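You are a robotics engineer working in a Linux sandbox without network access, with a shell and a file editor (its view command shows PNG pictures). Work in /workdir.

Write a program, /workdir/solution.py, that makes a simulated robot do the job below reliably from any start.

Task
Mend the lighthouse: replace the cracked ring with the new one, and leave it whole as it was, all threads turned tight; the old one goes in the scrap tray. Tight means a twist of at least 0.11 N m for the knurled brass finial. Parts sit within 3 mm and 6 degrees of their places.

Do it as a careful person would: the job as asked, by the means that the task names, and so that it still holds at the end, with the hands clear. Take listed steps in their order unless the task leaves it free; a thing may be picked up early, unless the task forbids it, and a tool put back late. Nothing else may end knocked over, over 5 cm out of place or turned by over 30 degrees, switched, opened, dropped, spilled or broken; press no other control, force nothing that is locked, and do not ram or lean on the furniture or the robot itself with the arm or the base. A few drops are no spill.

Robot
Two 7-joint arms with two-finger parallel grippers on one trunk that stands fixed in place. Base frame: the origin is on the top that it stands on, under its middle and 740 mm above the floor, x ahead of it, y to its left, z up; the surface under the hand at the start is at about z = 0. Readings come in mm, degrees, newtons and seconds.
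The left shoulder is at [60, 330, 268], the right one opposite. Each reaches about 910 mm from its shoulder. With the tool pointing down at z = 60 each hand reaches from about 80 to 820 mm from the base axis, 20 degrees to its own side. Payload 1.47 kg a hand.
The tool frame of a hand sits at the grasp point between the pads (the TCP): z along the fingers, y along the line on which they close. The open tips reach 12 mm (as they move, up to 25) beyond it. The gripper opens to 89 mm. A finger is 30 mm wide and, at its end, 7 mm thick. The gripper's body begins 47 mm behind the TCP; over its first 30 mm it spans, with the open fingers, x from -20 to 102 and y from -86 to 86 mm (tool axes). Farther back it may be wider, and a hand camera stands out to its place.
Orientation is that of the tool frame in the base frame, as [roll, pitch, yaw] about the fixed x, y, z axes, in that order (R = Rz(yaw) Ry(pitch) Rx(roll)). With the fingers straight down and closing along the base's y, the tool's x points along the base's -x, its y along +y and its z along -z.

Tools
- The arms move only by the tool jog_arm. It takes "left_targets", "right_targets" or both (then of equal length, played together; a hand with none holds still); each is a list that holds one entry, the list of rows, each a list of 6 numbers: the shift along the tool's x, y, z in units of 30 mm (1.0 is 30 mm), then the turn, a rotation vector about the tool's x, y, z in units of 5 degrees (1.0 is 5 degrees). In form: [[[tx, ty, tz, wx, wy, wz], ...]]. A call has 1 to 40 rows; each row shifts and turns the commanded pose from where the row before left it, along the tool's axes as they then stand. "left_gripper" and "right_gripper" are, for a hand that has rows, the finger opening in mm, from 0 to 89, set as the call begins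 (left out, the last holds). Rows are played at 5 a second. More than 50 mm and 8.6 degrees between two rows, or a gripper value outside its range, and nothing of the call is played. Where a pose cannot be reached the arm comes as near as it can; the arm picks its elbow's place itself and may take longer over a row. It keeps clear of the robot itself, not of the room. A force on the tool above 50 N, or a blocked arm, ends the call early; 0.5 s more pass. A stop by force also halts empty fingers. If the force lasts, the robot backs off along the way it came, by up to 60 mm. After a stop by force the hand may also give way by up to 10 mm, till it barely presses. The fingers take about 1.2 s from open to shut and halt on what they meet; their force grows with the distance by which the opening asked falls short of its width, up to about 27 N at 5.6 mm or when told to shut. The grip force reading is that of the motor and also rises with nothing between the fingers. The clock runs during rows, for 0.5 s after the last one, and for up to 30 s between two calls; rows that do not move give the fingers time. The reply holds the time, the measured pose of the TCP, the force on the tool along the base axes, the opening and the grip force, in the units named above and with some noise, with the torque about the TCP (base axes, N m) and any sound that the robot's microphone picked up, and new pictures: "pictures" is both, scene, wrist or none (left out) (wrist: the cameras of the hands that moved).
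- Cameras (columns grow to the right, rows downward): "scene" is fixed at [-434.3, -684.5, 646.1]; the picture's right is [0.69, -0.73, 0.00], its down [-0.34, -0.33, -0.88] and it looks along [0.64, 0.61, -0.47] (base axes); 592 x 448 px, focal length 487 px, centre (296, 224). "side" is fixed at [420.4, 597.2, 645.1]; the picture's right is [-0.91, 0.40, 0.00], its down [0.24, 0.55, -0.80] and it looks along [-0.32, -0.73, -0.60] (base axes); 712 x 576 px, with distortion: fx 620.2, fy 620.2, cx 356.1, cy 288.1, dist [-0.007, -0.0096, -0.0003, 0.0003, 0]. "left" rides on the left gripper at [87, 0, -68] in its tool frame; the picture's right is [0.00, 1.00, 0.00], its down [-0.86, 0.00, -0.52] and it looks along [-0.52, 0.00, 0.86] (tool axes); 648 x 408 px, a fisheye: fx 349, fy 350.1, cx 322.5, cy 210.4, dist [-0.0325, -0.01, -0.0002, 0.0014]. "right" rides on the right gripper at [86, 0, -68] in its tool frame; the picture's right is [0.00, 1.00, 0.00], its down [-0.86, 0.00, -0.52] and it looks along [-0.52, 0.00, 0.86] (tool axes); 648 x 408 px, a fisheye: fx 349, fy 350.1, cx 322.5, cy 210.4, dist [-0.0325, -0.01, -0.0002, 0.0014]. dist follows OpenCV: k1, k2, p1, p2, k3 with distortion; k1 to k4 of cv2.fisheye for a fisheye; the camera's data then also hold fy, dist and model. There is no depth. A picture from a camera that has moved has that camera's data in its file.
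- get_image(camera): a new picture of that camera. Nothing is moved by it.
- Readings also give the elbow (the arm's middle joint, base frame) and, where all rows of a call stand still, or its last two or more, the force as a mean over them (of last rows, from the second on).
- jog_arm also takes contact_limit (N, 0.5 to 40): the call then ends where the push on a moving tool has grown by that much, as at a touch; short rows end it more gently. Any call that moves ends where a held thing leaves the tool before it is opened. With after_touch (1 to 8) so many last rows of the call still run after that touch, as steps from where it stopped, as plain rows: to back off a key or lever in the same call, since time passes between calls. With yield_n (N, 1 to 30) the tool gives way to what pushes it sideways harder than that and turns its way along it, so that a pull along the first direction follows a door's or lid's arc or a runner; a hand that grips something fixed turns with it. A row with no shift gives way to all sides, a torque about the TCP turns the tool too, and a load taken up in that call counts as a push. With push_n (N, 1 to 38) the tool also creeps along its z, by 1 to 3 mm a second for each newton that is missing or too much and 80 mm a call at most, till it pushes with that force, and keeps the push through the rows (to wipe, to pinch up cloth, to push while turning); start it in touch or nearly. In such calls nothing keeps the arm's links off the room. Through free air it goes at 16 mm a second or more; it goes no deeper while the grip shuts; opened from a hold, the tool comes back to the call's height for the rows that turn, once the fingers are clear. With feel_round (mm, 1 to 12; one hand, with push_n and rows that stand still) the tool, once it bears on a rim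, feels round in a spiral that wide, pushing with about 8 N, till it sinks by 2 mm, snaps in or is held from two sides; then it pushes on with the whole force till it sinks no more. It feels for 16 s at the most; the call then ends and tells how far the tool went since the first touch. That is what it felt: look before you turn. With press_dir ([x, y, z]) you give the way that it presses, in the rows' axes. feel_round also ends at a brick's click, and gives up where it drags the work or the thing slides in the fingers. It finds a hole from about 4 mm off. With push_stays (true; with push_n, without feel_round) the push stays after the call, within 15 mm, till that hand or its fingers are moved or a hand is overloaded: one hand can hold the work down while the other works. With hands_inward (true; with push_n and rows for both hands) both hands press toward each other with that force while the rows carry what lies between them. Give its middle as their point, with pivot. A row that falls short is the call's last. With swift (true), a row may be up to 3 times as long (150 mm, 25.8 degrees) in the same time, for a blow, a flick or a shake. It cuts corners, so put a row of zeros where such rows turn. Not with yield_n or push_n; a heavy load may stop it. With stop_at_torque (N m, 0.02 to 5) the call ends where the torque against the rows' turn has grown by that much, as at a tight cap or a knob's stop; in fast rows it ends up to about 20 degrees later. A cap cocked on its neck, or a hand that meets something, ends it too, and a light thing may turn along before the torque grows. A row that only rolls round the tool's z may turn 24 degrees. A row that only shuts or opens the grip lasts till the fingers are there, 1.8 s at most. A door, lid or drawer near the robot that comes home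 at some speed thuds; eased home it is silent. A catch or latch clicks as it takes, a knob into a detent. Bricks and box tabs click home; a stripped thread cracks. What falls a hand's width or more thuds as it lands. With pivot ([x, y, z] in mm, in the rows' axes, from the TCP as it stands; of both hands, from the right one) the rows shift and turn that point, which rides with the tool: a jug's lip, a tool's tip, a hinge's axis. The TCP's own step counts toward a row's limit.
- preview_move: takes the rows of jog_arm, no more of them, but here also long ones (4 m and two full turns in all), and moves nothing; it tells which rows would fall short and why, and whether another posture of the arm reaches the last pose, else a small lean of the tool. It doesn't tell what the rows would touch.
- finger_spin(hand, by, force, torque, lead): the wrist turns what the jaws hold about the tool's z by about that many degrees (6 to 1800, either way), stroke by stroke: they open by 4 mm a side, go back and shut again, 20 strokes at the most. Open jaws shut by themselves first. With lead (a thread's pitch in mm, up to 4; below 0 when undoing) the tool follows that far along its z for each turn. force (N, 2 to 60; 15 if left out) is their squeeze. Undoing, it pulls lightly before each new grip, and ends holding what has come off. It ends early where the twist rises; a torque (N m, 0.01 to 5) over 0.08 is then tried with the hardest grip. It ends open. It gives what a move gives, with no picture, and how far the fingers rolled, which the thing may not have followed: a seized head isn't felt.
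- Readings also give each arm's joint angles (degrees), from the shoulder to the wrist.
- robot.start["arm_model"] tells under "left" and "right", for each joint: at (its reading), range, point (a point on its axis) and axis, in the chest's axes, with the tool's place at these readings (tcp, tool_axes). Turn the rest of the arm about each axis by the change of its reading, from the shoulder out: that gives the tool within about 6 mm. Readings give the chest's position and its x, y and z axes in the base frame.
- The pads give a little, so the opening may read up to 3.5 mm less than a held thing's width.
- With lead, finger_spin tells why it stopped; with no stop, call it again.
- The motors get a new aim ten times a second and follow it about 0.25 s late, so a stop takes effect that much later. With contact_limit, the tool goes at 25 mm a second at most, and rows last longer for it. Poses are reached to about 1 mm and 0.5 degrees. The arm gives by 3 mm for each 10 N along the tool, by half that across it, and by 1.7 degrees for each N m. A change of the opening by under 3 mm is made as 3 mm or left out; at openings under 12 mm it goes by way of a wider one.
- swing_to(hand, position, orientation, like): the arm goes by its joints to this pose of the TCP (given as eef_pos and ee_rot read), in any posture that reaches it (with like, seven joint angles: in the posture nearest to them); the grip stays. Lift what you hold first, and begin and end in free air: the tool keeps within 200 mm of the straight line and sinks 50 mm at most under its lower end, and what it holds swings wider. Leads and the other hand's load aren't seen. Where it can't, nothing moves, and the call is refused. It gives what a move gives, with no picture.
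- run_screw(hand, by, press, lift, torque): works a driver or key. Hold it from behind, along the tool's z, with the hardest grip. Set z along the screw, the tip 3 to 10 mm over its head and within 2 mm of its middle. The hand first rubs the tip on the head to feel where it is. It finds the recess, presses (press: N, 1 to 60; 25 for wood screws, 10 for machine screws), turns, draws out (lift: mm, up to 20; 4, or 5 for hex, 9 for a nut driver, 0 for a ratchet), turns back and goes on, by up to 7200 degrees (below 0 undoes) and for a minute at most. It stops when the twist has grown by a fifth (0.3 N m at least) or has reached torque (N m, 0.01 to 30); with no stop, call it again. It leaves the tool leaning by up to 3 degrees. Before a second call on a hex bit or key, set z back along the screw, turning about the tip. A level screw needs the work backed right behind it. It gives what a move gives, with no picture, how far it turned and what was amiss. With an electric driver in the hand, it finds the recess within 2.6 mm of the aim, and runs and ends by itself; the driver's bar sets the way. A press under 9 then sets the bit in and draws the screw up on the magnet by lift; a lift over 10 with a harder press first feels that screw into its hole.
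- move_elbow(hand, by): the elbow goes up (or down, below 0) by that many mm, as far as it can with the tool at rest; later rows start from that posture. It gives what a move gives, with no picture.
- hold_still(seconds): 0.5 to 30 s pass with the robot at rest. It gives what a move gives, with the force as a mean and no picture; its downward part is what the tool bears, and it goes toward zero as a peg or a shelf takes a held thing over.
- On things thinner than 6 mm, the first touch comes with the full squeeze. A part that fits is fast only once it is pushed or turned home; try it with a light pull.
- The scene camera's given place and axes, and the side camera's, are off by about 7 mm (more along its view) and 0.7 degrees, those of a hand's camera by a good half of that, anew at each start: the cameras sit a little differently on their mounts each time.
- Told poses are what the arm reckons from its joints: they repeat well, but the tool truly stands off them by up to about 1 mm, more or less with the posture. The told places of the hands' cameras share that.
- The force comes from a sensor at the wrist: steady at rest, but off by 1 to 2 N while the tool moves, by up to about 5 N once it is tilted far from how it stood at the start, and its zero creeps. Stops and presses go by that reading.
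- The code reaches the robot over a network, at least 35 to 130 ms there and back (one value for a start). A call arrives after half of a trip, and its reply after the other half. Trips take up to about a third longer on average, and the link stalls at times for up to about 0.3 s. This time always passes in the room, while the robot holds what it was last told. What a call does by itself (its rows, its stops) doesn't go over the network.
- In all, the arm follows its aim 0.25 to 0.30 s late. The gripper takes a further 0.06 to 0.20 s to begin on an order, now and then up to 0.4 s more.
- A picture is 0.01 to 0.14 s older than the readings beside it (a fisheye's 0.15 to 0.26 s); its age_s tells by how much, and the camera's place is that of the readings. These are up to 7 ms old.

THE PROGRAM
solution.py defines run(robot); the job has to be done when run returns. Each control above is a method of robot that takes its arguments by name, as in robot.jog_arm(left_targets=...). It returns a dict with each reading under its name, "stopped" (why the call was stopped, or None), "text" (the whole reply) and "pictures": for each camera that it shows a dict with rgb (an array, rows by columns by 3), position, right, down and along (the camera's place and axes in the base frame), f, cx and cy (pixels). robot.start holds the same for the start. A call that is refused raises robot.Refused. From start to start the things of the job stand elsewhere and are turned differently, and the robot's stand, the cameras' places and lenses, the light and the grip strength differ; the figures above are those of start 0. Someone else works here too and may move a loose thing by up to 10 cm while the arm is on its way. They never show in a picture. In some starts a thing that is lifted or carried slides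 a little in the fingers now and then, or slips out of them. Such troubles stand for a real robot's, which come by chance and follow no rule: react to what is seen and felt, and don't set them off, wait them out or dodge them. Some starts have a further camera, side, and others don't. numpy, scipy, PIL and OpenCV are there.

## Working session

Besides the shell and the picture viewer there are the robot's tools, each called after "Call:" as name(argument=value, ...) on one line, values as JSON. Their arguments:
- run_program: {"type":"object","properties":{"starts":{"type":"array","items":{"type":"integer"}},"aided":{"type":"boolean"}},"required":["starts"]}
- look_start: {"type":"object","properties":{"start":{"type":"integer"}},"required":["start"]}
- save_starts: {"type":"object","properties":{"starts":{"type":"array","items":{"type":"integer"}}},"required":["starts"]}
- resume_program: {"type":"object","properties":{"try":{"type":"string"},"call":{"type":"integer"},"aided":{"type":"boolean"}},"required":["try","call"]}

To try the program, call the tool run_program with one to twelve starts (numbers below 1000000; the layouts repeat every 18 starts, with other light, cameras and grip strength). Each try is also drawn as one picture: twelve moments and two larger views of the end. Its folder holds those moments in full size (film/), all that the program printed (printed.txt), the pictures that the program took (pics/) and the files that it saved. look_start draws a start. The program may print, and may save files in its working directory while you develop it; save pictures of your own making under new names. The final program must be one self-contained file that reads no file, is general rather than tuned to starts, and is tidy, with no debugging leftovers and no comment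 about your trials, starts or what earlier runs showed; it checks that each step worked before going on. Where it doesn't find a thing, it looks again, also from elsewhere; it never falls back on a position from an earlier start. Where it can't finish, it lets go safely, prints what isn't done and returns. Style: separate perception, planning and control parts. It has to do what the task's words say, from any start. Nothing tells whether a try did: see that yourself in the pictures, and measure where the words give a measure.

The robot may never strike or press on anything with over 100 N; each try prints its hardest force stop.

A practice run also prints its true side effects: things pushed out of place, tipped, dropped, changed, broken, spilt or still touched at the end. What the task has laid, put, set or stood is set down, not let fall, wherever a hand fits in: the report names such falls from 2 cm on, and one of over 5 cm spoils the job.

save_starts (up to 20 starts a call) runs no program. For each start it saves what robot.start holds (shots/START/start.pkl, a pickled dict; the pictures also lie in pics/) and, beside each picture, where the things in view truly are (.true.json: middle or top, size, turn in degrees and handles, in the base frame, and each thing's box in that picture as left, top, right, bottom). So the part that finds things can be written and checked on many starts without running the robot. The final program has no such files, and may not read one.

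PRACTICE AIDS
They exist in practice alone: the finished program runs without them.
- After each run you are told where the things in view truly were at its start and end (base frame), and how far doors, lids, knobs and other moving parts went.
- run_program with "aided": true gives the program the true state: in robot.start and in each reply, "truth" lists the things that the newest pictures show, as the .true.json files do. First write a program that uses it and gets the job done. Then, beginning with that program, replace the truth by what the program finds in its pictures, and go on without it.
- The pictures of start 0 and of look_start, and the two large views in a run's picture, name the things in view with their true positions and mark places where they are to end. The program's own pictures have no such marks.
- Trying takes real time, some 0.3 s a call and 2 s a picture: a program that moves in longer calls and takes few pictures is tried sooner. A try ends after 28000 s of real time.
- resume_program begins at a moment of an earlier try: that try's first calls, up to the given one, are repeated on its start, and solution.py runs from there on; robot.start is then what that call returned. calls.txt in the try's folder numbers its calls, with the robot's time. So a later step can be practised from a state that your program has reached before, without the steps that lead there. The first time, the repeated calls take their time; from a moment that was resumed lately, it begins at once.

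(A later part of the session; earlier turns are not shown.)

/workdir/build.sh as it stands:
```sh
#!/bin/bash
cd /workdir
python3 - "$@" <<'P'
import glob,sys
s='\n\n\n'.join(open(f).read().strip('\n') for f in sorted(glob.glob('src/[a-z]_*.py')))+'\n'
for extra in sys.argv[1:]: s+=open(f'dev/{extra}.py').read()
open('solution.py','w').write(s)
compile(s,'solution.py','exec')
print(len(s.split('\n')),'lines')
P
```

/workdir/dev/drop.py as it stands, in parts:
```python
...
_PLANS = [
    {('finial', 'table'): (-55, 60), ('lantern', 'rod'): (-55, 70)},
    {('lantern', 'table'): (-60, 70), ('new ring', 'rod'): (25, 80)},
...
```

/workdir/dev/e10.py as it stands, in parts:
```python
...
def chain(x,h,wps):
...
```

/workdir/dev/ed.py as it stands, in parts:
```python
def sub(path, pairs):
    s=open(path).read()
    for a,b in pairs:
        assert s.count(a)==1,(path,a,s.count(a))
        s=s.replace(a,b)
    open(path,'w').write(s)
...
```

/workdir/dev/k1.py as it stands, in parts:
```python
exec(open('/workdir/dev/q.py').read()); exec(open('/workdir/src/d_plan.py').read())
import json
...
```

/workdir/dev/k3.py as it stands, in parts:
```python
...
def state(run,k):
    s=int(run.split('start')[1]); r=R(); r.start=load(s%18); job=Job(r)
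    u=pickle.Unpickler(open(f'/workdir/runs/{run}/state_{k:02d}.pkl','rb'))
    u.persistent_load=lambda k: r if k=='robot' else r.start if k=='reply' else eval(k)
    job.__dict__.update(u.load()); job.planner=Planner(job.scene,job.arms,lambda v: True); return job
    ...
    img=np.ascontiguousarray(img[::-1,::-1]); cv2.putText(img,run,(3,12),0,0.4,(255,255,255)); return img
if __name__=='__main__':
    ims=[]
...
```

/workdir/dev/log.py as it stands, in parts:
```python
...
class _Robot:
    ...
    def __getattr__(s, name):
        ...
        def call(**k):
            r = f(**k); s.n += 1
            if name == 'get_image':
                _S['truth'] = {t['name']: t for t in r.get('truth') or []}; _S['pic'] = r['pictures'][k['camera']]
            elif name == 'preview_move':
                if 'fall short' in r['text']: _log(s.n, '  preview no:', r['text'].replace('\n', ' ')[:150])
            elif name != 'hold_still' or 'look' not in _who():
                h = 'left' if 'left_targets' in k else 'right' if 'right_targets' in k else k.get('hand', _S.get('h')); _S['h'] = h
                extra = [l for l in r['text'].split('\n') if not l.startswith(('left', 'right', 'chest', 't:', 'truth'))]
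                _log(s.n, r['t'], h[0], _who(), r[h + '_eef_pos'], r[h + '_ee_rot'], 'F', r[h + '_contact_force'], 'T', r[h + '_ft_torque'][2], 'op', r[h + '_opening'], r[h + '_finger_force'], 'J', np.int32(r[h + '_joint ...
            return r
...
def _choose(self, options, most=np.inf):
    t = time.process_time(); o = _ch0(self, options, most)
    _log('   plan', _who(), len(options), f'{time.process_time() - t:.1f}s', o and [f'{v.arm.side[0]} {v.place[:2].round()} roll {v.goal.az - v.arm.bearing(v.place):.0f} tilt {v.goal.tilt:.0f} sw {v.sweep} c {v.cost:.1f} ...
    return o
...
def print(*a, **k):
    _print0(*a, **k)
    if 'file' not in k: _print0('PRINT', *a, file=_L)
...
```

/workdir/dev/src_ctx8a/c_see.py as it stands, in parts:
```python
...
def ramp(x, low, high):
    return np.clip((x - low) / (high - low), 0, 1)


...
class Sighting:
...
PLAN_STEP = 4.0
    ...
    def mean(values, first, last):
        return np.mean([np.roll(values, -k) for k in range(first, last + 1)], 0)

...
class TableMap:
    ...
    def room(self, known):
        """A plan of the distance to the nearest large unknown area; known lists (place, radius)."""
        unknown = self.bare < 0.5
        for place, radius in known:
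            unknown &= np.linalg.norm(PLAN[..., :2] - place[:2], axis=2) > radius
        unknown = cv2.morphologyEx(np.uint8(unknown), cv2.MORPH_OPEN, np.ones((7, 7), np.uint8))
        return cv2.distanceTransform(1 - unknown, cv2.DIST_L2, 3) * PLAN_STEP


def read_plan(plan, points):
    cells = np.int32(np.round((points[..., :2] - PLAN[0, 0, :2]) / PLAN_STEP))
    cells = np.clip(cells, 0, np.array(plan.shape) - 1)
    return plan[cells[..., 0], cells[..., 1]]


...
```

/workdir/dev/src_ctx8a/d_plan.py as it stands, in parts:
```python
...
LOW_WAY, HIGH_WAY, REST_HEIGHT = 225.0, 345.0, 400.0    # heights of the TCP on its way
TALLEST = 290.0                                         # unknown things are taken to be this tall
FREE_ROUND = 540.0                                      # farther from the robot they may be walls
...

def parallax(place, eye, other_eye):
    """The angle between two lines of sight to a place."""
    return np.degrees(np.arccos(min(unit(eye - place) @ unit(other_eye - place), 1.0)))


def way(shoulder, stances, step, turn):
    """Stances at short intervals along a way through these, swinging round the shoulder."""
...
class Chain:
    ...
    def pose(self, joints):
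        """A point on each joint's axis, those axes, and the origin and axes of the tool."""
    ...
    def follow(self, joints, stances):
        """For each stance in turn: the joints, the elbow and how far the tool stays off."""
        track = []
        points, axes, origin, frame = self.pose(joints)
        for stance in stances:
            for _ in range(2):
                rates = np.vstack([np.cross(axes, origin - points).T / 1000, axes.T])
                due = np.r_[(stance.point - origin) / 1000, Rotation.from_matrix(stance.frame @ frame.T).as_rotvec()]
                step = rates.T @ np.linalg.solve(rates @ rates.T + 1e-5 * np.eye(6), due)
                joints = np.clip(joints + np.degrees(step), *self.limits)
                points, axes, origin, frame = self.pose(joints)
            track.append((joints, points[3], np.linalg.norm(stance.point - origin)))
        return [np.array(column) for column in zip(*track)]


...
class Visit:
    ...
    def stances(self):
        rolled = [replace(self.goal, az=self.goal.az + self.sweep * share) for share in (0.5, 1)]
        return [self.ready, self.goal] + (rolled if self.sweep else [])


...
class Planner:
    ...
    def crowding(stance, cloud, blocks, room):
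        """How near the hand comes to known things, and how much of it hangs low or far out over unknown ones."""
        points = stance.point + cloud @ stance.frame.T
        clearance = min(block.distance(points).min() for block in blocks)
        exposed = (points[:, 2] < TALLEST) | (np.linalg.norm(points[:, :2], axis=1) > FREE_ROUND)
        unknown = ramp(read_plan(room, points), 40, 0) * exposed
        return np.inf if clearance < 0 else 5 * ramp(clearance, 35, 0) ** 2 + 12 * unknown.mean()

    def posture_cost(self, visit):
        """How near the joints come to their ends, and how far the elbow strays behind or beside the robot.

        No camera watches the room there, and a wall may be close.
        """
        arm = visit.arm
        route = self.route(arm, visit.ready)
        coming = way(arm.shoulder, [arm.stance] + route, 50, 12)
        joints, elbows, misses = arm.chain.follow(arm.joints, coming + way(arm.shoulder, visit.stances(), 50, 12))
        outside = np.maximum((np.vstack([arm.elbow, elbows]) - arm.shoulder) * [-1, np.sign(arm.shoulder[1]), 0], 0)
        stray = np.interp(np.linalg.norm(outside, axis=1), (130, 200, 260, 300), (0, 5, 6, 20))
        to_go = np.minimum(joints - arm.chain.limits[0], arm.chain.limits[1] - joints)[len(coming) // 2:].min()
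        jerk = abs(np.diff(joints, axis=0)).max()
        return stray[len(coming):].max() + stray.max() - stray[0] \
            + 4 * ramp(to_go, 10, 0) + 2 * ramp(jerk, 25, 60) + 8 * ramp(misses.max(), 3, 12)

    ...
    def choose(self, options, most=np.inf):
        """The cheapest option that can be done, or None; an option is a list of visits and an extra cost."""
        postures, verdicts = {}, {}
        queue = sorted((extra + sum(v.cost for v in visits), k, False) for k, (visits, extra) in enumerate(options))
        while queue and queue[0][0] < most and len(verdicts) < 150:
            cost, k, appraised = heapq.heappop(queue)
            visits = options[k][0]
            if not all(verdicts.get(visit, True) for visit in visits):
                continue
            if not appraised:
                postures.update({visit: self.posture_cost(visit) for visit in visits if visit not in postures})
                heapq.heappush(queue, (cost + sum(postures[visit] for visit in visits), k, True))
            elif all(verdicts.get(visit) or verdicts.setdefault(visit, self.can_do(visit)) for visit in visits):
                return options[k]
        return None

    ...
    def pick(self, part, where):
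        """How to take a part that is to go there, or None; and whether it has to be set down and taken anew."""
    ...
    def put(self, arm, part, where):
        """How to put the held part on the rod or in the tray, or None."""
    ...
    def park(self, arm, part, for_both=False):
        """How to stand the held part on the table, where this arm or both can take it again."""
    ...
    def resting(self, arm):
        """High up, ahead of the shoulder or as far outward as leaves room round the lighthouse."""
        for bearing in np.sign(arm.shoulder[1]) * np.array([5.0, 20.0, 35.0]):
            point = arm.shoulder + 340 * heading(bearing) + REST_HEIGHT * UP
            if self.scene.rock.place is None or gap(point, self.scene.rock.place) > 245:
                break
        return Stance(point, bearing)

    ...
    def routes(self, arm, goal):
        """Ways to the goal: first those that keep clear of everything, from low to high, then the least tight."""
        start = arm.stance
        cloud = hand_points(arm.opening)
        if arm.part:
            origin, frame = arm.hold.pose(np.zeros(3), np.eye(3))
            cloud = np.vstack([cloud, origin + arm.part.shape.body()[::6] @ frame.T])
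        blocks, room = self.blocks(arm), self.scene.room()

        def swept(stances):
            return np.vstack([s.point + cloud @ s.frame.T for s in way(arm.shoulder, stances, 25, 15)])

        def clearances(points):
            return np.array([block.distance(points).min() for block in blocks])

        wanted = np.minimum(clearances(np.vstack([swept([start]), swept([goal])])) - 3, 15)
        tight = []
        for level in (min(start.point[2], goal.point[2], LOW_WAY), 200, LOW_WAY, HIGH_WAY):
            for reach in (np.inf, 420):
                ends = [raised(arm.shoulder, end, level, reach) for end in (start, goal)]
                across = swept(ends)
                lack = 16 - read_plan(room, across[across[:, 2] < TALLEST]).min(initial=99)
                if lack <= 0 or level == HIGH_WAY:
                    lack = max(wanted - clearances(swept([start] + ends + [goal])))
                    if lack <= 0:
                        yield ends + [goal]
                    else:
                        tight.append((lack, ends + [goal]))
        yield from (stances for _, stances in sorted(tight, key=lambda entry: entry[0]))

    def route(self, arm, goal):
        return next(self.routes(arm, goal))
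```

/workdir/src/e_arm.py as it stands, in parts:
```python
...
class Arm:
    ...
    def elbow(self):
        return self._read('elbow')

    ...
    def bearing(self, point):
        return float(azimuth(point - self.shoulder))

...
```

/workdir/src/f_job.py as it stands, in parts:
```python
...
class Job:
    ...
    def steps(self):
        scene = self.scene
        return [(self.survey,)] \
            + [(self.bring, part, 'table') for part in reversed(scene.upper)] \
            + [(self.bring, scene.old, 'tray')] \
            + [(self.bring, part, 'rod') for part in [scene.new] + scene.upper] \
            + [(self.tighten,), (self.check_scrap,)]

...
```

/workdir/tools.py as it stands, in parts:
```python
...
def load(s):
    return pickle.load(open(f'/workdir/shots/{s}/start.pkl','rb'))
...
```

View /workdir/v/a.png

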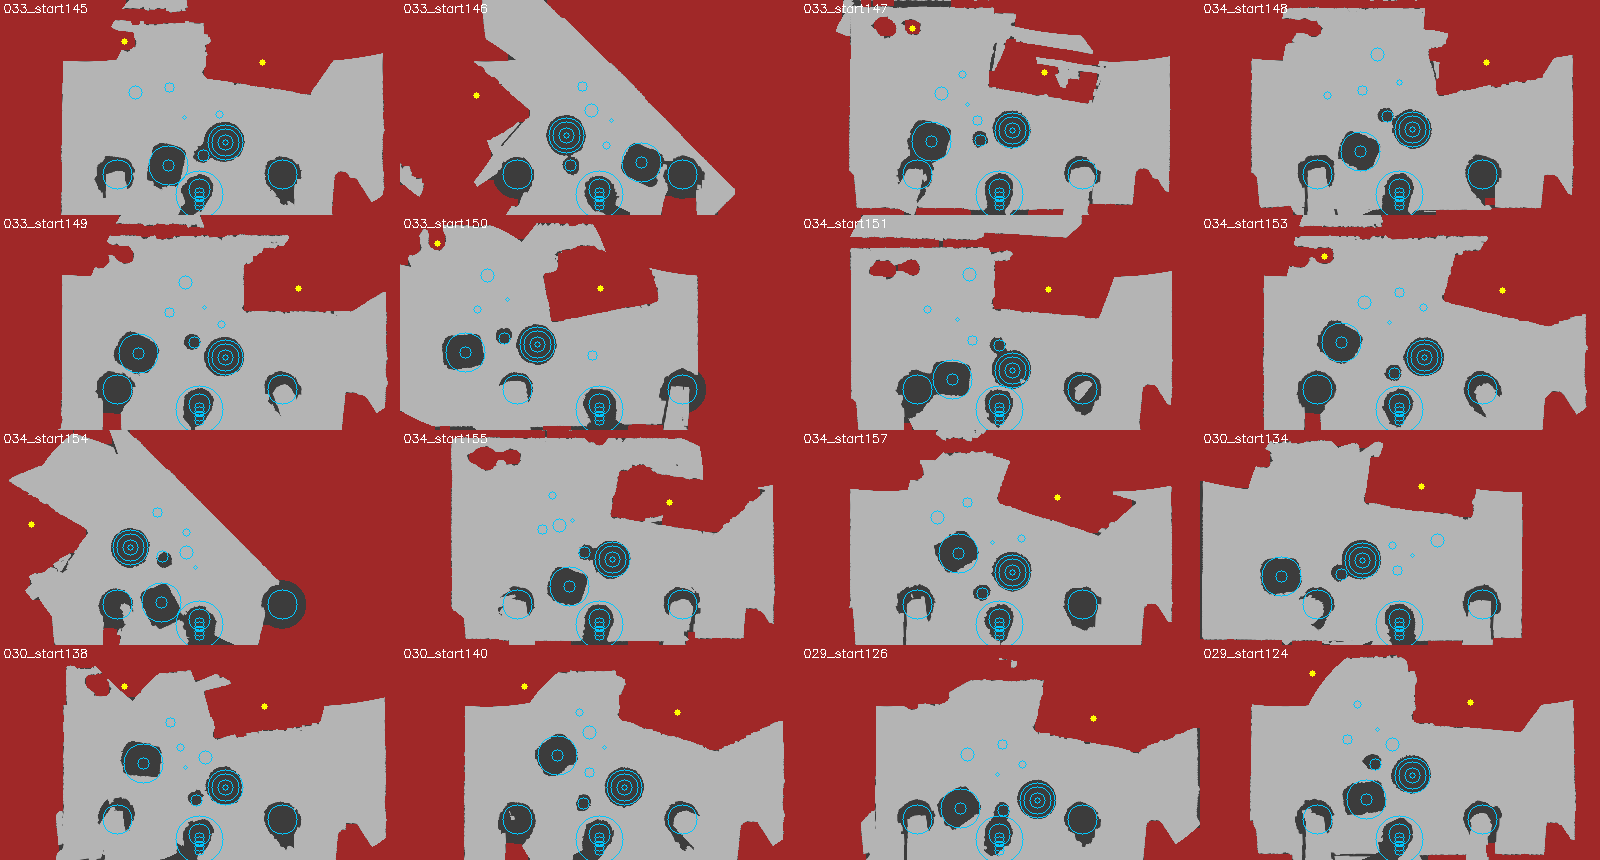

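```bash
cd /workdir && cat > dev/k4.py <<'E'
exec(open('/workdir/dev/k3.py').read().split("if __name__")[0])
from multiprocessing import Pool
def place(arm,st):
    j=arm.chain.follow(arm.joints,way(arm.shoulder,[arm.stance,st],40,7.5))[0][-1]
    p,_,o,f=arm.chain.pose(j); h=arm.side
    arm.reply=dict(arm.reply); arm.reply.update({h+'_eef_pos':o,h+'_ee_rot':Rotation.from_matrix(f).as_euler('xyz',degrees=True),h+'_joint angles':j,h+'_elbow':p[3]})
def show(v): return f'{v.arm.side[0]}{v.goal.az - v.arm.bearing(v.place):.0f}/{v.goal.tilt:.0f}/{v.sweep:.0f}@{v.place[0]:.0f},{v.place[1]:.0f}'
def one(a):
    run,k=a; job=state(run,k); pl=job.planner
    for a in job.arms: place(a,pl.resting(a))
    _,part,where=job.steps()[k]
    v,relay=pl.pick(part,where); arm=v.arm; place(arm,v.ready)
    arm.reply[arm.side+'_opening']=part.kind.width
    arm.part,arm.hold,arm.taken_at=part,v.hold,v.goal.az; part.where='hand'
    w=None if where=='table' or relay else pl.put(arm,part,where)
    w=w or pl.park(arm,part,where!='table')
    return run,k,show(v),show(w),round(max(s.point[2] for s in pl.route(arm,w.ready))),round(v.cost,1),round(w.cost,1)
if __name__=='__main__':
    runs=['029_start'+str(s) for s in (126,127,128,129,123,124,125)]+['030_start'+str(s) for s in (130,131,133,134,135,136,137,138,140)]+['031_start139','033_start150']
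    with Pool(2) as p: X=p.map(one,[(r,k) for r in runs for k in range(1,11)])
    pickle.dump(X,open(sys.argv[1],'wb'))
    print(np.unique([x[4] for x in X],return_counts=True))
E
time python3 dev/k4.py /tmp/k4_old.pkl
python3 - <<'E'
import sys; sys.path.insert(0,'dev')
from ed import *
sub('src/c_see.py',[('''        """A plan of the distance to the nearest large unknown area; known lists (place, radius)."""
''','''        """A plan of the distance to the nearest large unknown area, below zero in one; known lists (place, radius)."""
'''),
('''        return cv2.distanceTransform(1 - unknown, cv2.DIST_L2, 3) * PLAN_STEP
''','''        outside, inside = (cv2.distanceTransform(area, cv2.DIST_L2, 3) for area in (1 - unknown, unknown))
        return (outside - inside) * PLAN_STEP
''')])
sub('src/d_plan.py',[('''        exposed = (points[:, 2] < TALLEST) | (np.linalg.norm(points[:, :2], axis=1) > FREE_ROUND)
        unknown = ramp(read_plan(room, points), 40, 0) * exposed
        return np.inf if clearance < 0 else 5 * ramp(clearance, 35, 0) ** 2 + 12 * unknown.mean()

    def posture_cost(self, visit):
        """How near the joints come to their ends, and how far the elbow strays behind or beside the robot.

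        No camera watches the room there, and a wall may be close.
        """
''','''        exposed = (points[:, 2] < TALLEST) | (np.linalg.norm(points[:, :2], axis=1) > FREE_ROUND)
        free = np.where(exposed, read_plan(room, points), np.inf)
        return np.inf if clearance < 0 else \\
            5 * ramp(clearance, 35, 0) ** 2 + 12 * ramp(free, 40, 0).mean() + trespass(free.min())

    def posture_cost(self, visit, room):
        """The cost of joints near their ends, of a forearm low over unknown things and of a stray elbow.

        No camera watches the room behind and beside the robot, and a wall may be close.
        """
'''),
('''        joints, elbows, misses = arm.chain.follow(arm.joints, coming + way(arm.shoulder, visit.stances(), 50, 12))
        outside = np.maximum((np.vstack([arm.elbow, elbows]) - arm.shoulder) * [-1, np.sign(arm.shoulder[1]), 0], 0)
''','''        joints, forearms, misses = arm.chain.follow(arm.joints, coming + way(arm.shoulder, visit.stances(), 50, 12))
        low = forearms[forearms[..., 2] < TALLEST]
        elbows = np.vstack([arm.elbow, forearms[:, 0]])
        outside = np.maximum((elbows - arm.shoulder) * [-1, np.sign(arm.shoulder[1]), 0], 0)
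'''),
('''        return stray[len(coming):].max() + stray.max() - stray[0] \\
''','''        return stray[len(coming):].max() + stray.max() - stray[0] + trespass(read_plan(room, low).min(initial=99) - 25) \\
'''),
('''        """For each stance in turn: the joints, the elbow and how far the tool stays off."""
''','''        """For each stance in turn: the joints, points from the elbow to the wrist, and how far the tool stays off."""
'''),
('''track.append((joints, points[3], np''','''track.append((joints, np.linspace(points[3], points[5], 8), np'''),
('''        postures, verdicts = {}, {}
''','''        postures, verdicts, room = {}, {}, self.scene.room()
'''),
('''self.posture_cost(visit) for''','''self.posture_cost(visit, room) for'''),
('''def parallax(''','''def trespass(free):
    """The cost of having this little room to an unknown area, which may be the space under a leaning thing."""
    return np.interp(free, (-60, -20, 10), (14, 2, 0))


def parallax('''),
('''LOW_WAY), 200, LOW_WAY, HIGH_WAY):''','''LOW_WAY), 200, LOW_WAY, TALLEST - 45, HIGH_WAY):''')])
sub('dev/log.py',[('self.posture_cost(v)','self.posture_cost(v, self.scene.room())')])
E
time python3 dev/k4.py /tmp/k4_new.pkl; python3 - <<'E'
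import pickle
A,B=(pickle.load(open(f'/tmp/k4_{n}.pkl','rb')) for n in ('old','new'))
for a,b in zip(A,B):
    if a[2:4]!=b[2:4] or b[4]>250: print(*a,' -> ',*b[2:])
E
```

```text
(array([139, 142, 194, 195, 197, 198, 200, 209, 345]), array([ 2,  1, 17, 13, 12, 11, 40, 26, 58]))
(array([139, 142, 194, 195, 197, 198, 200, 209, 225, 245, 345]), array([ 2,  1, 17, 13, 12, 11, 40, 26,  1, 38, 19]))
029_start128 6 r50/-30/0@100,111 r64/-30/0@222,132 345 3.4 0.3  ->  r50/-30/0@100,111 r64/-30/0@222,132 345 3.4 0.3
029_start129 2 l0/0/0@239,-49 l0/0/0@459,211 345 0.0 3.8  ->  l0/0/0@239,-49 l0/0/0@459,211 345 0.0 3.8
029_start129 5 r-100/-30/0@239,-48 r80/-30/0@192,276 200 0.8 2.8  ->  r-120/-30/0@239,-48 r80/-30/0@192,276 200 1.1 2.8
029_start129 6 l-120/-30/0@198,83 l-26/-30/0@238,-49 345 2.8 1.3  ->  l-120/-30/0@198,83 l-26/-30/0@238,-49 345 2.8 5.1
029_start129 9 l-20/0/0@459,213 l28/0/0@239,-48 345 0.0 0.1  ->  l-20/0/0@459,213 l28/0/0@239,-48 345 0.0 0.1
029_start123 6 l-120/-30/0@140,69 l-30/-30/0@190,-100 345 1.3 0.4  ->  l-120/-30/0@140,69 l-30/-30/0@190,-100 345 1.3 0.4
029_start124 6 l100/-30/0@282,99 l-61/-30/0@240,-50 345 1.6 1.1  ->  l100/-30/0@282,99 l29/-30/0@240,-50 225 1.6 0.1
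029_start125 5 r-110/-30/0@242,-49 r50/-30/0@221,232 200 0.9 0.7  ->  r-100/-30/0@242,-49 r50/-30/0@221,232 200 0.8 0.7
029_start125 6 l-70/-30/0@243,72 l-60/-30/0@242,-49 345 2.0 1.1  ->  l-70/-30/0@243,72 l-60/-30/0@242,-49 345 2.0 2.5
030_start130 6 l-70/-30/0@291,52 l-55/-30/0@239,-50 345 0.6 1.6  ->  l-70/-30/0@291,52 l-55/-30/0@239,-50 345 0.6 3.3
030_start131 6 l-80/-30/0@250,27 l-65/-30/0@190,-100 345 1.8 1.4  ->  l-80/-30/0@250,27 l25/-30/0@190,-100 345 1.8 0.2
030_start133 4 l20/0/0@140,-50 l0/0/0@460,150 345 0.2 5.5  ->  l20/0/0@140,-50 l0/0/0@460,150 345 0.2 5.5
030_start133 6 l-80/-30/0@232,5 l-64/-30/0@140,-50 345 1.2 1.7  ->  l-80/-30/0@232,5 l-64/-30/0@140,-50 345 1.2 3.4
030_start133 7 l-20/0/0@461,150 l34/0/0@140,-50 345 0.1 0.3  ->  l-20/0/0@461,150 l34/0/0@140,-50 345 0.1 0.3
030_start135 6 l-90/-30/0@130,23 l-94/-30/0@190,-100 345 2.2 0.7  ->  l-90/-30/0@130,23 l-94/-30/0@190,-100 345 2.2 0.7
030_start136 6 r30/-30/0@249,142 r29/-30/0@290,276 345 0.3 1.4  ->  r30/-30/0@249,142 r29/-30/0@290,276 345 0.3 2.8
030_start137 5 r100/-30/0@240,-50 r20/-30/0@136,123 200 1.2 0.2  ->  r140/-30/0@240,-50 r20/-30/0@136,123 200 1.6 0.2
030_start137 6 l-70/-30/0@274,58 l-57/-30/0@239,-49 345 1.2 1.3  ->  l-70/-30/0@274,58 l33/-30/0@239,-49 345 1.2 0.3
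030_start138 6 l-120/-30/0@138,15 l-33/-30/0@190,-100 345 4.1 0.8  ->  l-120/-30/0@138,15 l-123/-30/0@190,-100 345 4.1 1.3
030_start138 7 l-50/0/0@311,-21 l-31/0/0@190,-101 200 0.5 0.9  ->  l-40/0/0@311,-21 l-21/0/0@190,-101 200 0.6 0.9
030_start140 6 l-120/-30/0@127,67 l-33/-30/0@191,-100 345 1.7 0.2  ->  l-120/-30/0@127,67 l-33/-30/0@191,-100 345 1.7 0.2
031_start139 6 r100/-30/0@103,69 r119/-30/0@190,-50 345 3.0 1.1  ->  r100/-30/0@103,69 r119/-30/0@190,-50 345 3.0 1.1
033_start150 5 l-140/-30/0@239,250 l-130/-30/0@206,541 345 1.8 1.4  ->  l-140/-30/0@239,250 l-130/-30/0@206,541 345 1.8 1.4
033_start150 6 l30/20/0@267,381 l0/20/0@260,-90 345 0.4 6.5  ->  l30/20/0@267,381 l0/20/0@260,-90 345 0.4 6.5
033_start150 10 l0/0/0@420,370 l90/0/-180@239,250 345 0.0 2.9  ->  l0/0/0@420,370 l110/0/-180@239,250 245 0.0 3.0
real	2m41.470s
user	3m51.678s
sys	0m48.802s

real	2m46.151s
user	4m5.767s
sys	0m47.545s
```

```bash
cd /workdir && sed -i "s/{('finial', 'table'): (-55, 60), ('lantern', 'rod'): (-55, 70)}/{('finial', 'table'): (-45, 90), ('lantern', 'rod'): (-58, 70)}/" dev/drop.py && ./build.sh log drop && cp -r src dev/src_ctx8b
```

```text
2050 lines
```

Call:
run_program(starts=[148,151,160,161,162,163], aided=true)

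```text
start 148: the program ran to its end; ended at 1197 s after 713 calls; force stops 0; side effects: none; picture: runs/035_start148/film.png
truly, at the start (base frame, mm): new ring middle [293.0, 54.0, 15.0], turned -179.0 degrees; railed gallery middle [240.0, -50.0, 92.0], turned -90.0 degrees; lighthouse lantern middle [240.0, -50.0, 103.0], turned -90.0 degrees; lighthouse roof middle [240.0, -50.0, 127.0], turned -90.0 degrees; knurled brass finial middle [240.0, -50.0, 148.0], turned -90.0 degrees; cracked ring middle [240.0, -50.0, 67.0], turned -90.0 degrees; mayak scrap top [154.0, 159.0, 4.0], turned -113.0 degrees; lighthouse rock middle [240.0, -50.0, 73.0], turned -90.0 degrees; leaflet middle [508.0, -346.0, 133.0], turned -77.0 degrees; scrap tray middle [154.0, 159.0, 13.0], turned -113.0 degrees
truly, at the end (base frame, mm): new ring middle [241.0, -51.0, 67.0], turned 88.0 degrees; railed gallery middle [241.0, -51.0, 92.0], turned -92.0 degrees; lighthouse lantern middle [241.0, -51.0, 103.0], turned -92.0 degrees; lighthouse roof middle [240.0, -51.0, 127.0], turned -92.0 degrees; knurled brass finial middle [241.0, -51.0, 148.0], turned 32.0 degrees; cracked ring middle [155.0, 159.0, 19.0], turned -166.0 degrees; mayak scrap top [154.0, 159.0, 4.0], turned -113.0 degrees; leaflet middle [484.0, -332.0, 133.0], turned -87.0 degrees; glue bottle middle [645.0, 350.0, 60.0], turned -90.0 degrees
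DROP ('finial', 'table') -45.0
Trying again: the finial has left the fingers.
Trying again: the hand touched something on its way down.
Trying again: the gallery is not where it was.
DROP ('lantern', 'rod') -58.300049787625404
Trying again: the lantern has left the fingers.
Trying again: the right arm was stopped on its way.
Trying again: the right arm was stopped on its way.
Trying again: the right arm was stopped on its way.
Trying again: the right arm was stopped on its way.
The finial bore a twist of 0.15 N m.
The lighthouse is mended.
calls 713 pics 108 real 1457

start 151: the program ran to its end; ended at 935 s after 485 calls; force stops 0; side effects: none; picture: runs/035_start151/film.png
truly, at the start (base frame, mm): new ring middle [232.0, 6.0, 15.0], turned -165.0 degrees; railed gallery middle [140.0, -50.0, 92.0], turned -90.0 degrees; lighthouse lantern middle [140.0, -50.0, 103.0], turned -90.0 degrees; lighthouse roof middle [140.0, -50.0, 127.0], turned -90.0 degrees; knurled brass finial middle [140.0, -50.0, 148.0], turned -90.0 degrees; cracked ring middle [140.0, -50.0, 67.0], turned -90.0 degrees; mayak scrap top [101.0, 191.0, 4.0], turned -96.0 degrees; leaflet middle [461.0, -195.0, 133.0], turned -94.0 degrees; lighthouse rock middle [140.0, -50.0, 73.0], turned -90.0 degrees
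truly, at the end (base frame, mm): new ring middle [141.0, -51.0, 67.0], turned 180.0 degrees; railed gallery middle [140.0, -51.0, 92.0], turned -85.0 degrees; lighthouse lantern middle [140.0, -50.0, 103.0], turned -91.0 degrees; lighthouse roof middle [140.0, -50.0, 127.0], turned -90.0 degrees; knurled brass finial middle [140.0, -50.0, 148.0], turned 78.0 degrees; cracked ring middle [101.0, 191.0, 19.0], turned -84.0 degrees; mayak scrap top [101.0, 191.0, 4.0], turned -96.0 degrees; leaflet middle [461.0, -195.0, 133.0], turned -94.0 degrees; glue bottle middle [545.0, 350.0, 60.0], turned -90.0 degrees; paint pot middle [535.0, 450.0, 26.0], turned -60.0 degrees
DROP ('gallery', 'table') -60.00004723434915
Trying again: the gallery has left the fingers.
DROP ('cracked ring', 'tray') 25.20006114514294
Trying again: the cracked ring has left the fingers.
The finial bore a twist of 0.15 N m.
The lighthouse is mended.
calls 485 pics 65 real 1172

start 160: the program ran to its end; ended at 1002 s after 579 calls; force stops 0; side effects: none; picture: runs/035_start160/film.png
truly, at the start (base frame, mm): new ring middle [285.0, 103.0, 15.0], turned -78.0 degrees; railed gallery middle [240.0, -50.0, 92.0], turned -90.0 degrees; lighthouse lantern middle [240.0, -50.0, 103.0], turned -90.0 degrees; lighthouse roof middle [240.0, -50.0, 127.0], turned -90.0 degrees; knurled brass finial middle [240.0, -50.0, 148.0], turned -90.0 degrees; cracked ring middle [240.0, -50.0, 67.0], turned -90.0 degrees; mayak scrap top [142.0, 134.0, 4.0], turned -81.0 degrees; leaflet middle [528.0, -284.0, 133.0], turned -95.0 degrees; lighthouse rock middle [240.0, -50.0, 73.0], turned -90.0 degrees; scrap tray middle [142.0, 134.0, 13.0], turned -81.0 degrees
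truly, at the end (base frame, mm): new ring middle [240.0, -50.0, 67.0], turned -179.0 degrees; railed gallery middle [240.0, -49.0, 92.0], turned -90.0 degrees; lighthouse lantern middle [240.0, -50.0, 103.0], turned 60.0 degrees; lighthouse roof middle [239.0, -49.0, 127.0], turned -90.0 degrees; knurled brass finial middle [240.0, -50.0, 148.0], turned -148.0 degrees; cracked ring middle [142.0, 134.0, 19.0], turned -172.0 degrees; mayak scrap top [142.0, 134.0, 4.0], turned -81.0 degrees; leaflet middle [528.0, -284.0, 133.0], turned -95.0 degrees; glue bottle middle [645.0, 350.0, 60.0], turned -90.0 degrees
DROP ('finial', 'table') -44.800065600572964
Trying again: the finial has left the fingers.
DROP ('lantern', 'rod') -58.10080132406067
Trying again: the lantern has left the fingers.
The finial bore a twist of 0.15 N m.
The lighthouse is mended.
calls 579 pics 88 real 1208

start 161: the program ran to its end; ended at 644 s after 376 calls; force stops 0; side effects: none; picture: runs/035_start161/film.png
truly, at the start (base frame, mm): new ring middle [244.0, 77.0, 15.0], turned -56.0 degrees; railed gallery middle [240.0, -50.0, 92.0], turned -90.0 degrees; lighthouse lantern middle [240.0, -50.0, 103.0], turned -90.0 degrees; lighthouse roof middle [240.0, -50.0, 127.0], turned -90.0 degrees; knurled brass finial middle [240.0, -50.0, 148.0], turned -90.0 degrees; cracked ring middle [240.0, -50.0, 67.0], turned -90.0 degrees; mayak scrap top [220.0, 241.0, 4.0], turned -97.0 degrees; leaflet middle [462.0, -241.0, 133.0], turned -100.0 degrees; lighthouse rock middle [240.0, -50.0, 73.0], turned -90.0 degrees; scrap tray middle [220.0, 241.0, 13.0], turned -97.0 degrees
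truly, at the end (base frame, mm): new ring middle [197.0, 90.0, 25.0], turned -61.0 degrees; railed gallery middle [300.0, 90.0, 10.0], turned -31.0 degrees; lighthouse lantern middle [545.0, 108.0, 14.0], turned -40.0 degrees; lighthouse roof middle [420.0, 249.0, 10.0], turned -38.0 degrees; knurled brass finial middle [379.0, 129.0, 11.0], turned -145.0 degrees; cracked ring middle [220.0, 241.0, 19.0], turned -155.0 degrees; mayak scrap top [220.0, 241.0, 4.0], turned -97.0 degrees; leaflet middle [462.0, -241.0, 133.0], turned -100.0 degrees; glue bottle middle [645.0, 350.0, 60.0], turned -90.0 degrees; scrap tray middle [220.0, 241.0, 13.0], turned -97.0 degrees
DROP ('lantern', 'table') -60.00170042486026
Trying again: the lantern has left the fingers.
DROP ('new ring', 'rod') -29.900594467783833
Trying again: the new ring has left the fingers.
Trying again: the lantern is not where it was.
Trying again: the hand touched something on its way down.
Trying again: the hand touched something on its way down.
Trying again: the hand touched something on its way down.
Trying again: the hand touched something on its way down.
Trying again: the hand touched something on its way down.
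Trying again: the hand touched something on its way down.
Giving up: a step failed too often.
Trying again: the hand touched something on its way down.
Not done: the new ring is not on the lighthouse; the gallery is not on the lighthouse; the lantern is not on the lighthouse; the roof is not on the lighthouse; the finial is not on the lighthouse; the finial has not been tightened.
calls 376 pics 62 real 701

start 162: the program ran to its end; ended at 1091 s after 643 calls; force stops 0; side effects: none; picture: runs/035_start162/film.png
truly, at the start (base frame, mm): new ring middle [93.0, -13.0, 15.0], turned -164.0 degrees; railed gallery middle [140.0, -150.0, 92.0], turned -90.0 degrees; lighthouse lantern middle [140.0, -150.0, 103.0], turned -90.0 degrees; lighthouse roof middle [140.0, -150.0, 127.0], turned -90.0 degrees; knurled brass finial middle [140.0, -150.0, 148.0], turned -90.0 degrees; cracked ring middle [140.0, -150.0, 67.0], turned -90.0 degrees; mayak scrap top [106.0, 160.0, 4.0], turned -55.0 degrees; leaflet middle [464.0, -373.0, 133.0], turned -101.0 degrees; lighthouse rock middle [140.0, -150.0, 73.0], turned -90.0 degrees
truly, at the end (base frame, mm): new ring middle [139.0, -148.0, 67.0], turned -85.0 degrees; railed gallery middle [139.0, -148.0, 92.0], turned -90.0 degrees; lighthouse lantern middle [138.0, -148.0, 103.0], turned -89.0 degrees; lighthouse roof middle [139.0, -148.0, 127.0], turned -79.0 degrees; knurled brass finial middle [139.0, -148.0, 148.0], turned -54.0 degrees; cracked ring middle [106.0, 159.0, 19.0], turned 169.0 degrees; mayak scrap top [106.0, 160.0, 4.0], turned -55.0 degrees; leaflet middle [464.0, -373.0, 133.0], turned -101.0 degrees; paint pot middle [535.0, 350.0, 26.0], turned -60.0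 degrees; glue bottle middle [545.0, 250.0, 60.0], turned -90.0 degrees
DROP ('roof', 'table') -59.90018954605812
Trying again: the roof has left the fingers.
Trying again: the fingers missed the new ring.
Trying again: the new ring has left the fingers.
DROP ('finial', 'rod') -45.300065217827665
Trying again: the finial has left the fingers.
The finial bore a twist of 0.15 N m.
The lighthouse is mended.
calls 643 pics 90 real 1365

start 163: the program ran to its end; ended at 1059 s after 606 calls; force stops 0; side effects: none; picture: runs/035_start163/film.png
truly, at the start (base frame, mm): new ring middle [136.0, -13.0, 15.0], turned -21.0 degrees; railed gallery middle [190.0, -100.0, 92.0], turned -90.0 degrees; lighthouse lantern middle [190.0, -100.0, 103.0], turned -90.0 degrees; lighthouse roof middle [190.0, -100.0, 127.0], turned -90.0 degrees; knurled brass finial middle [190.0, -100.0, 148.0], turned -90.0 degrees; cracked ring middle [190.0, -100.0, 67.0], turned -90.0 degrees; mayak scrap top [98.0, 125.0, 4.0], turned 166.0 degrees; leaflet middle [508.0, -251.0, 133.0], turned -99.0 degrees; glue bottle middle [595.0, 300.0, 60.0], turned -90.0 degrees
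truly, at the end (base frame, mm): new ring middle [191.0, -100.0, 67.0], turned 0.0 degrees; railed gallery middle [191.0, -100.0, 92.0], turned -89.0 degrees; lighthouse lantern middle [190.0, -100.0, 103.0], turned -88.0 degrees; lighthouse roof middle [190.0, -100.0, 127.0], turned -88.0 degrees; knurled brass finial middle [190.0, -100.0, 148.0], turned -57.0 degrees; cracked ring middle [99.0, 125.0, 19.0], turned -40.0 degrees; mayak scrap top [98.0, 125.0, 4.0], turned 166.0 degrees; leaflet middle [508.0, -251.0, 133.0], turned -99.0 degrees; glue bottle middle [595.0, 300.0, 60.0], turned -90.0 degrees; paint pot middle [585.0, 400.0, 26.0], turned -60.0 degrees
DROP ('gallery', 'table') -60.10018832759123
Trying again: the gallery has left the fingers.
DROP ('cracked ring', 'tray') 25.200061145142936
Trying again: the cracked ring has left the fingers.
Trying again: the cracked ring has left the fingers.
Trying again: the finial has left the fingers.
The finial bore a twist of 0.15 N m.
The lighthouse is mended.
calls 606 pics 94 real 1257
```

```bash
cd /workdir && ls && ls runs 2>/dev/null | tail -20; cat lg.sh cx.sh; wc -l src/*.py
```

```text
build.sh
cx.sh
dev
lg.sh
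pics
runs
shots
solution.py
src
start0
tools.py
v
033_start146
033_start147
033_start148
033_start149
033_start150
033_start151
034_start148
034_start151
034_start152
034_start153
034_start154
034_start155
034_start156
034_start157
035_start148
035_start151
035_start160
035_start161
035_start162
035_start163
#!/bin/bash
# compact log: lg.sh RUN [from] [to]
awk -v a=${2:-0} -v b=${3:-99999} '$1 ~ /^[0-9]+$/ {n=$1} n>=a && n<=b' /workdir/runs/$1/log.txt | sed -e 's/stopped in row \([0-9]*\) ([a-z ]*): the force on the tool changed.*/STOP\1/' -e 's/stopped in row \([0-9]*\) ([a-z ]*): /STOP\1 /' -e 's/ J \[[^]]*\]//' -e 's/\[-\?1[78][0-9.]*, \([-0-9.]*, [-0-9.]*\)\] F/[\1] F/' -e 's/, /,/g' -e 's/<\(fetch\|bring\)//g' | cut -c1-${W:-175}
#!/bin/bash
# context round the n-th PRINT: cx.sh RUN n before after
l=$(grep -n "^PRINT" /workdir/runs/$1/log.txt | sed -n "$2p" | cut -d: -f1)
sed -n "$((l-$3)),$((l+$4))p" /workdir/runs/$1/log.txt | sed -e 's/stopped in row \([0-9]*\) ([a-z ]*): the force on the tool changed.*/STOP\1/' -e 's/stopped in row \([0-9]*\) ([a-z ]*): /STOP\1 /' -e "${J:-s/ J \[[^]]*\]//}" -e 's/\[-\?1[78][0-9.]*, \([-0-9.]*, [-0-9.]*\)\] F/[\1] F/' -e 's/, /,/g' -e 's/<\(fetch\|bring\)//g' -e 's/ T [-0-9.]* op/ op/' | cut -c1-${W:-175}
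   62 src/a_head.py
  202 src/b_models.py
  465 src/c_see.py
  454 src/d_plan.py
  197 src/e_arm.py
  535 src/f_job.py
 1915 total
```

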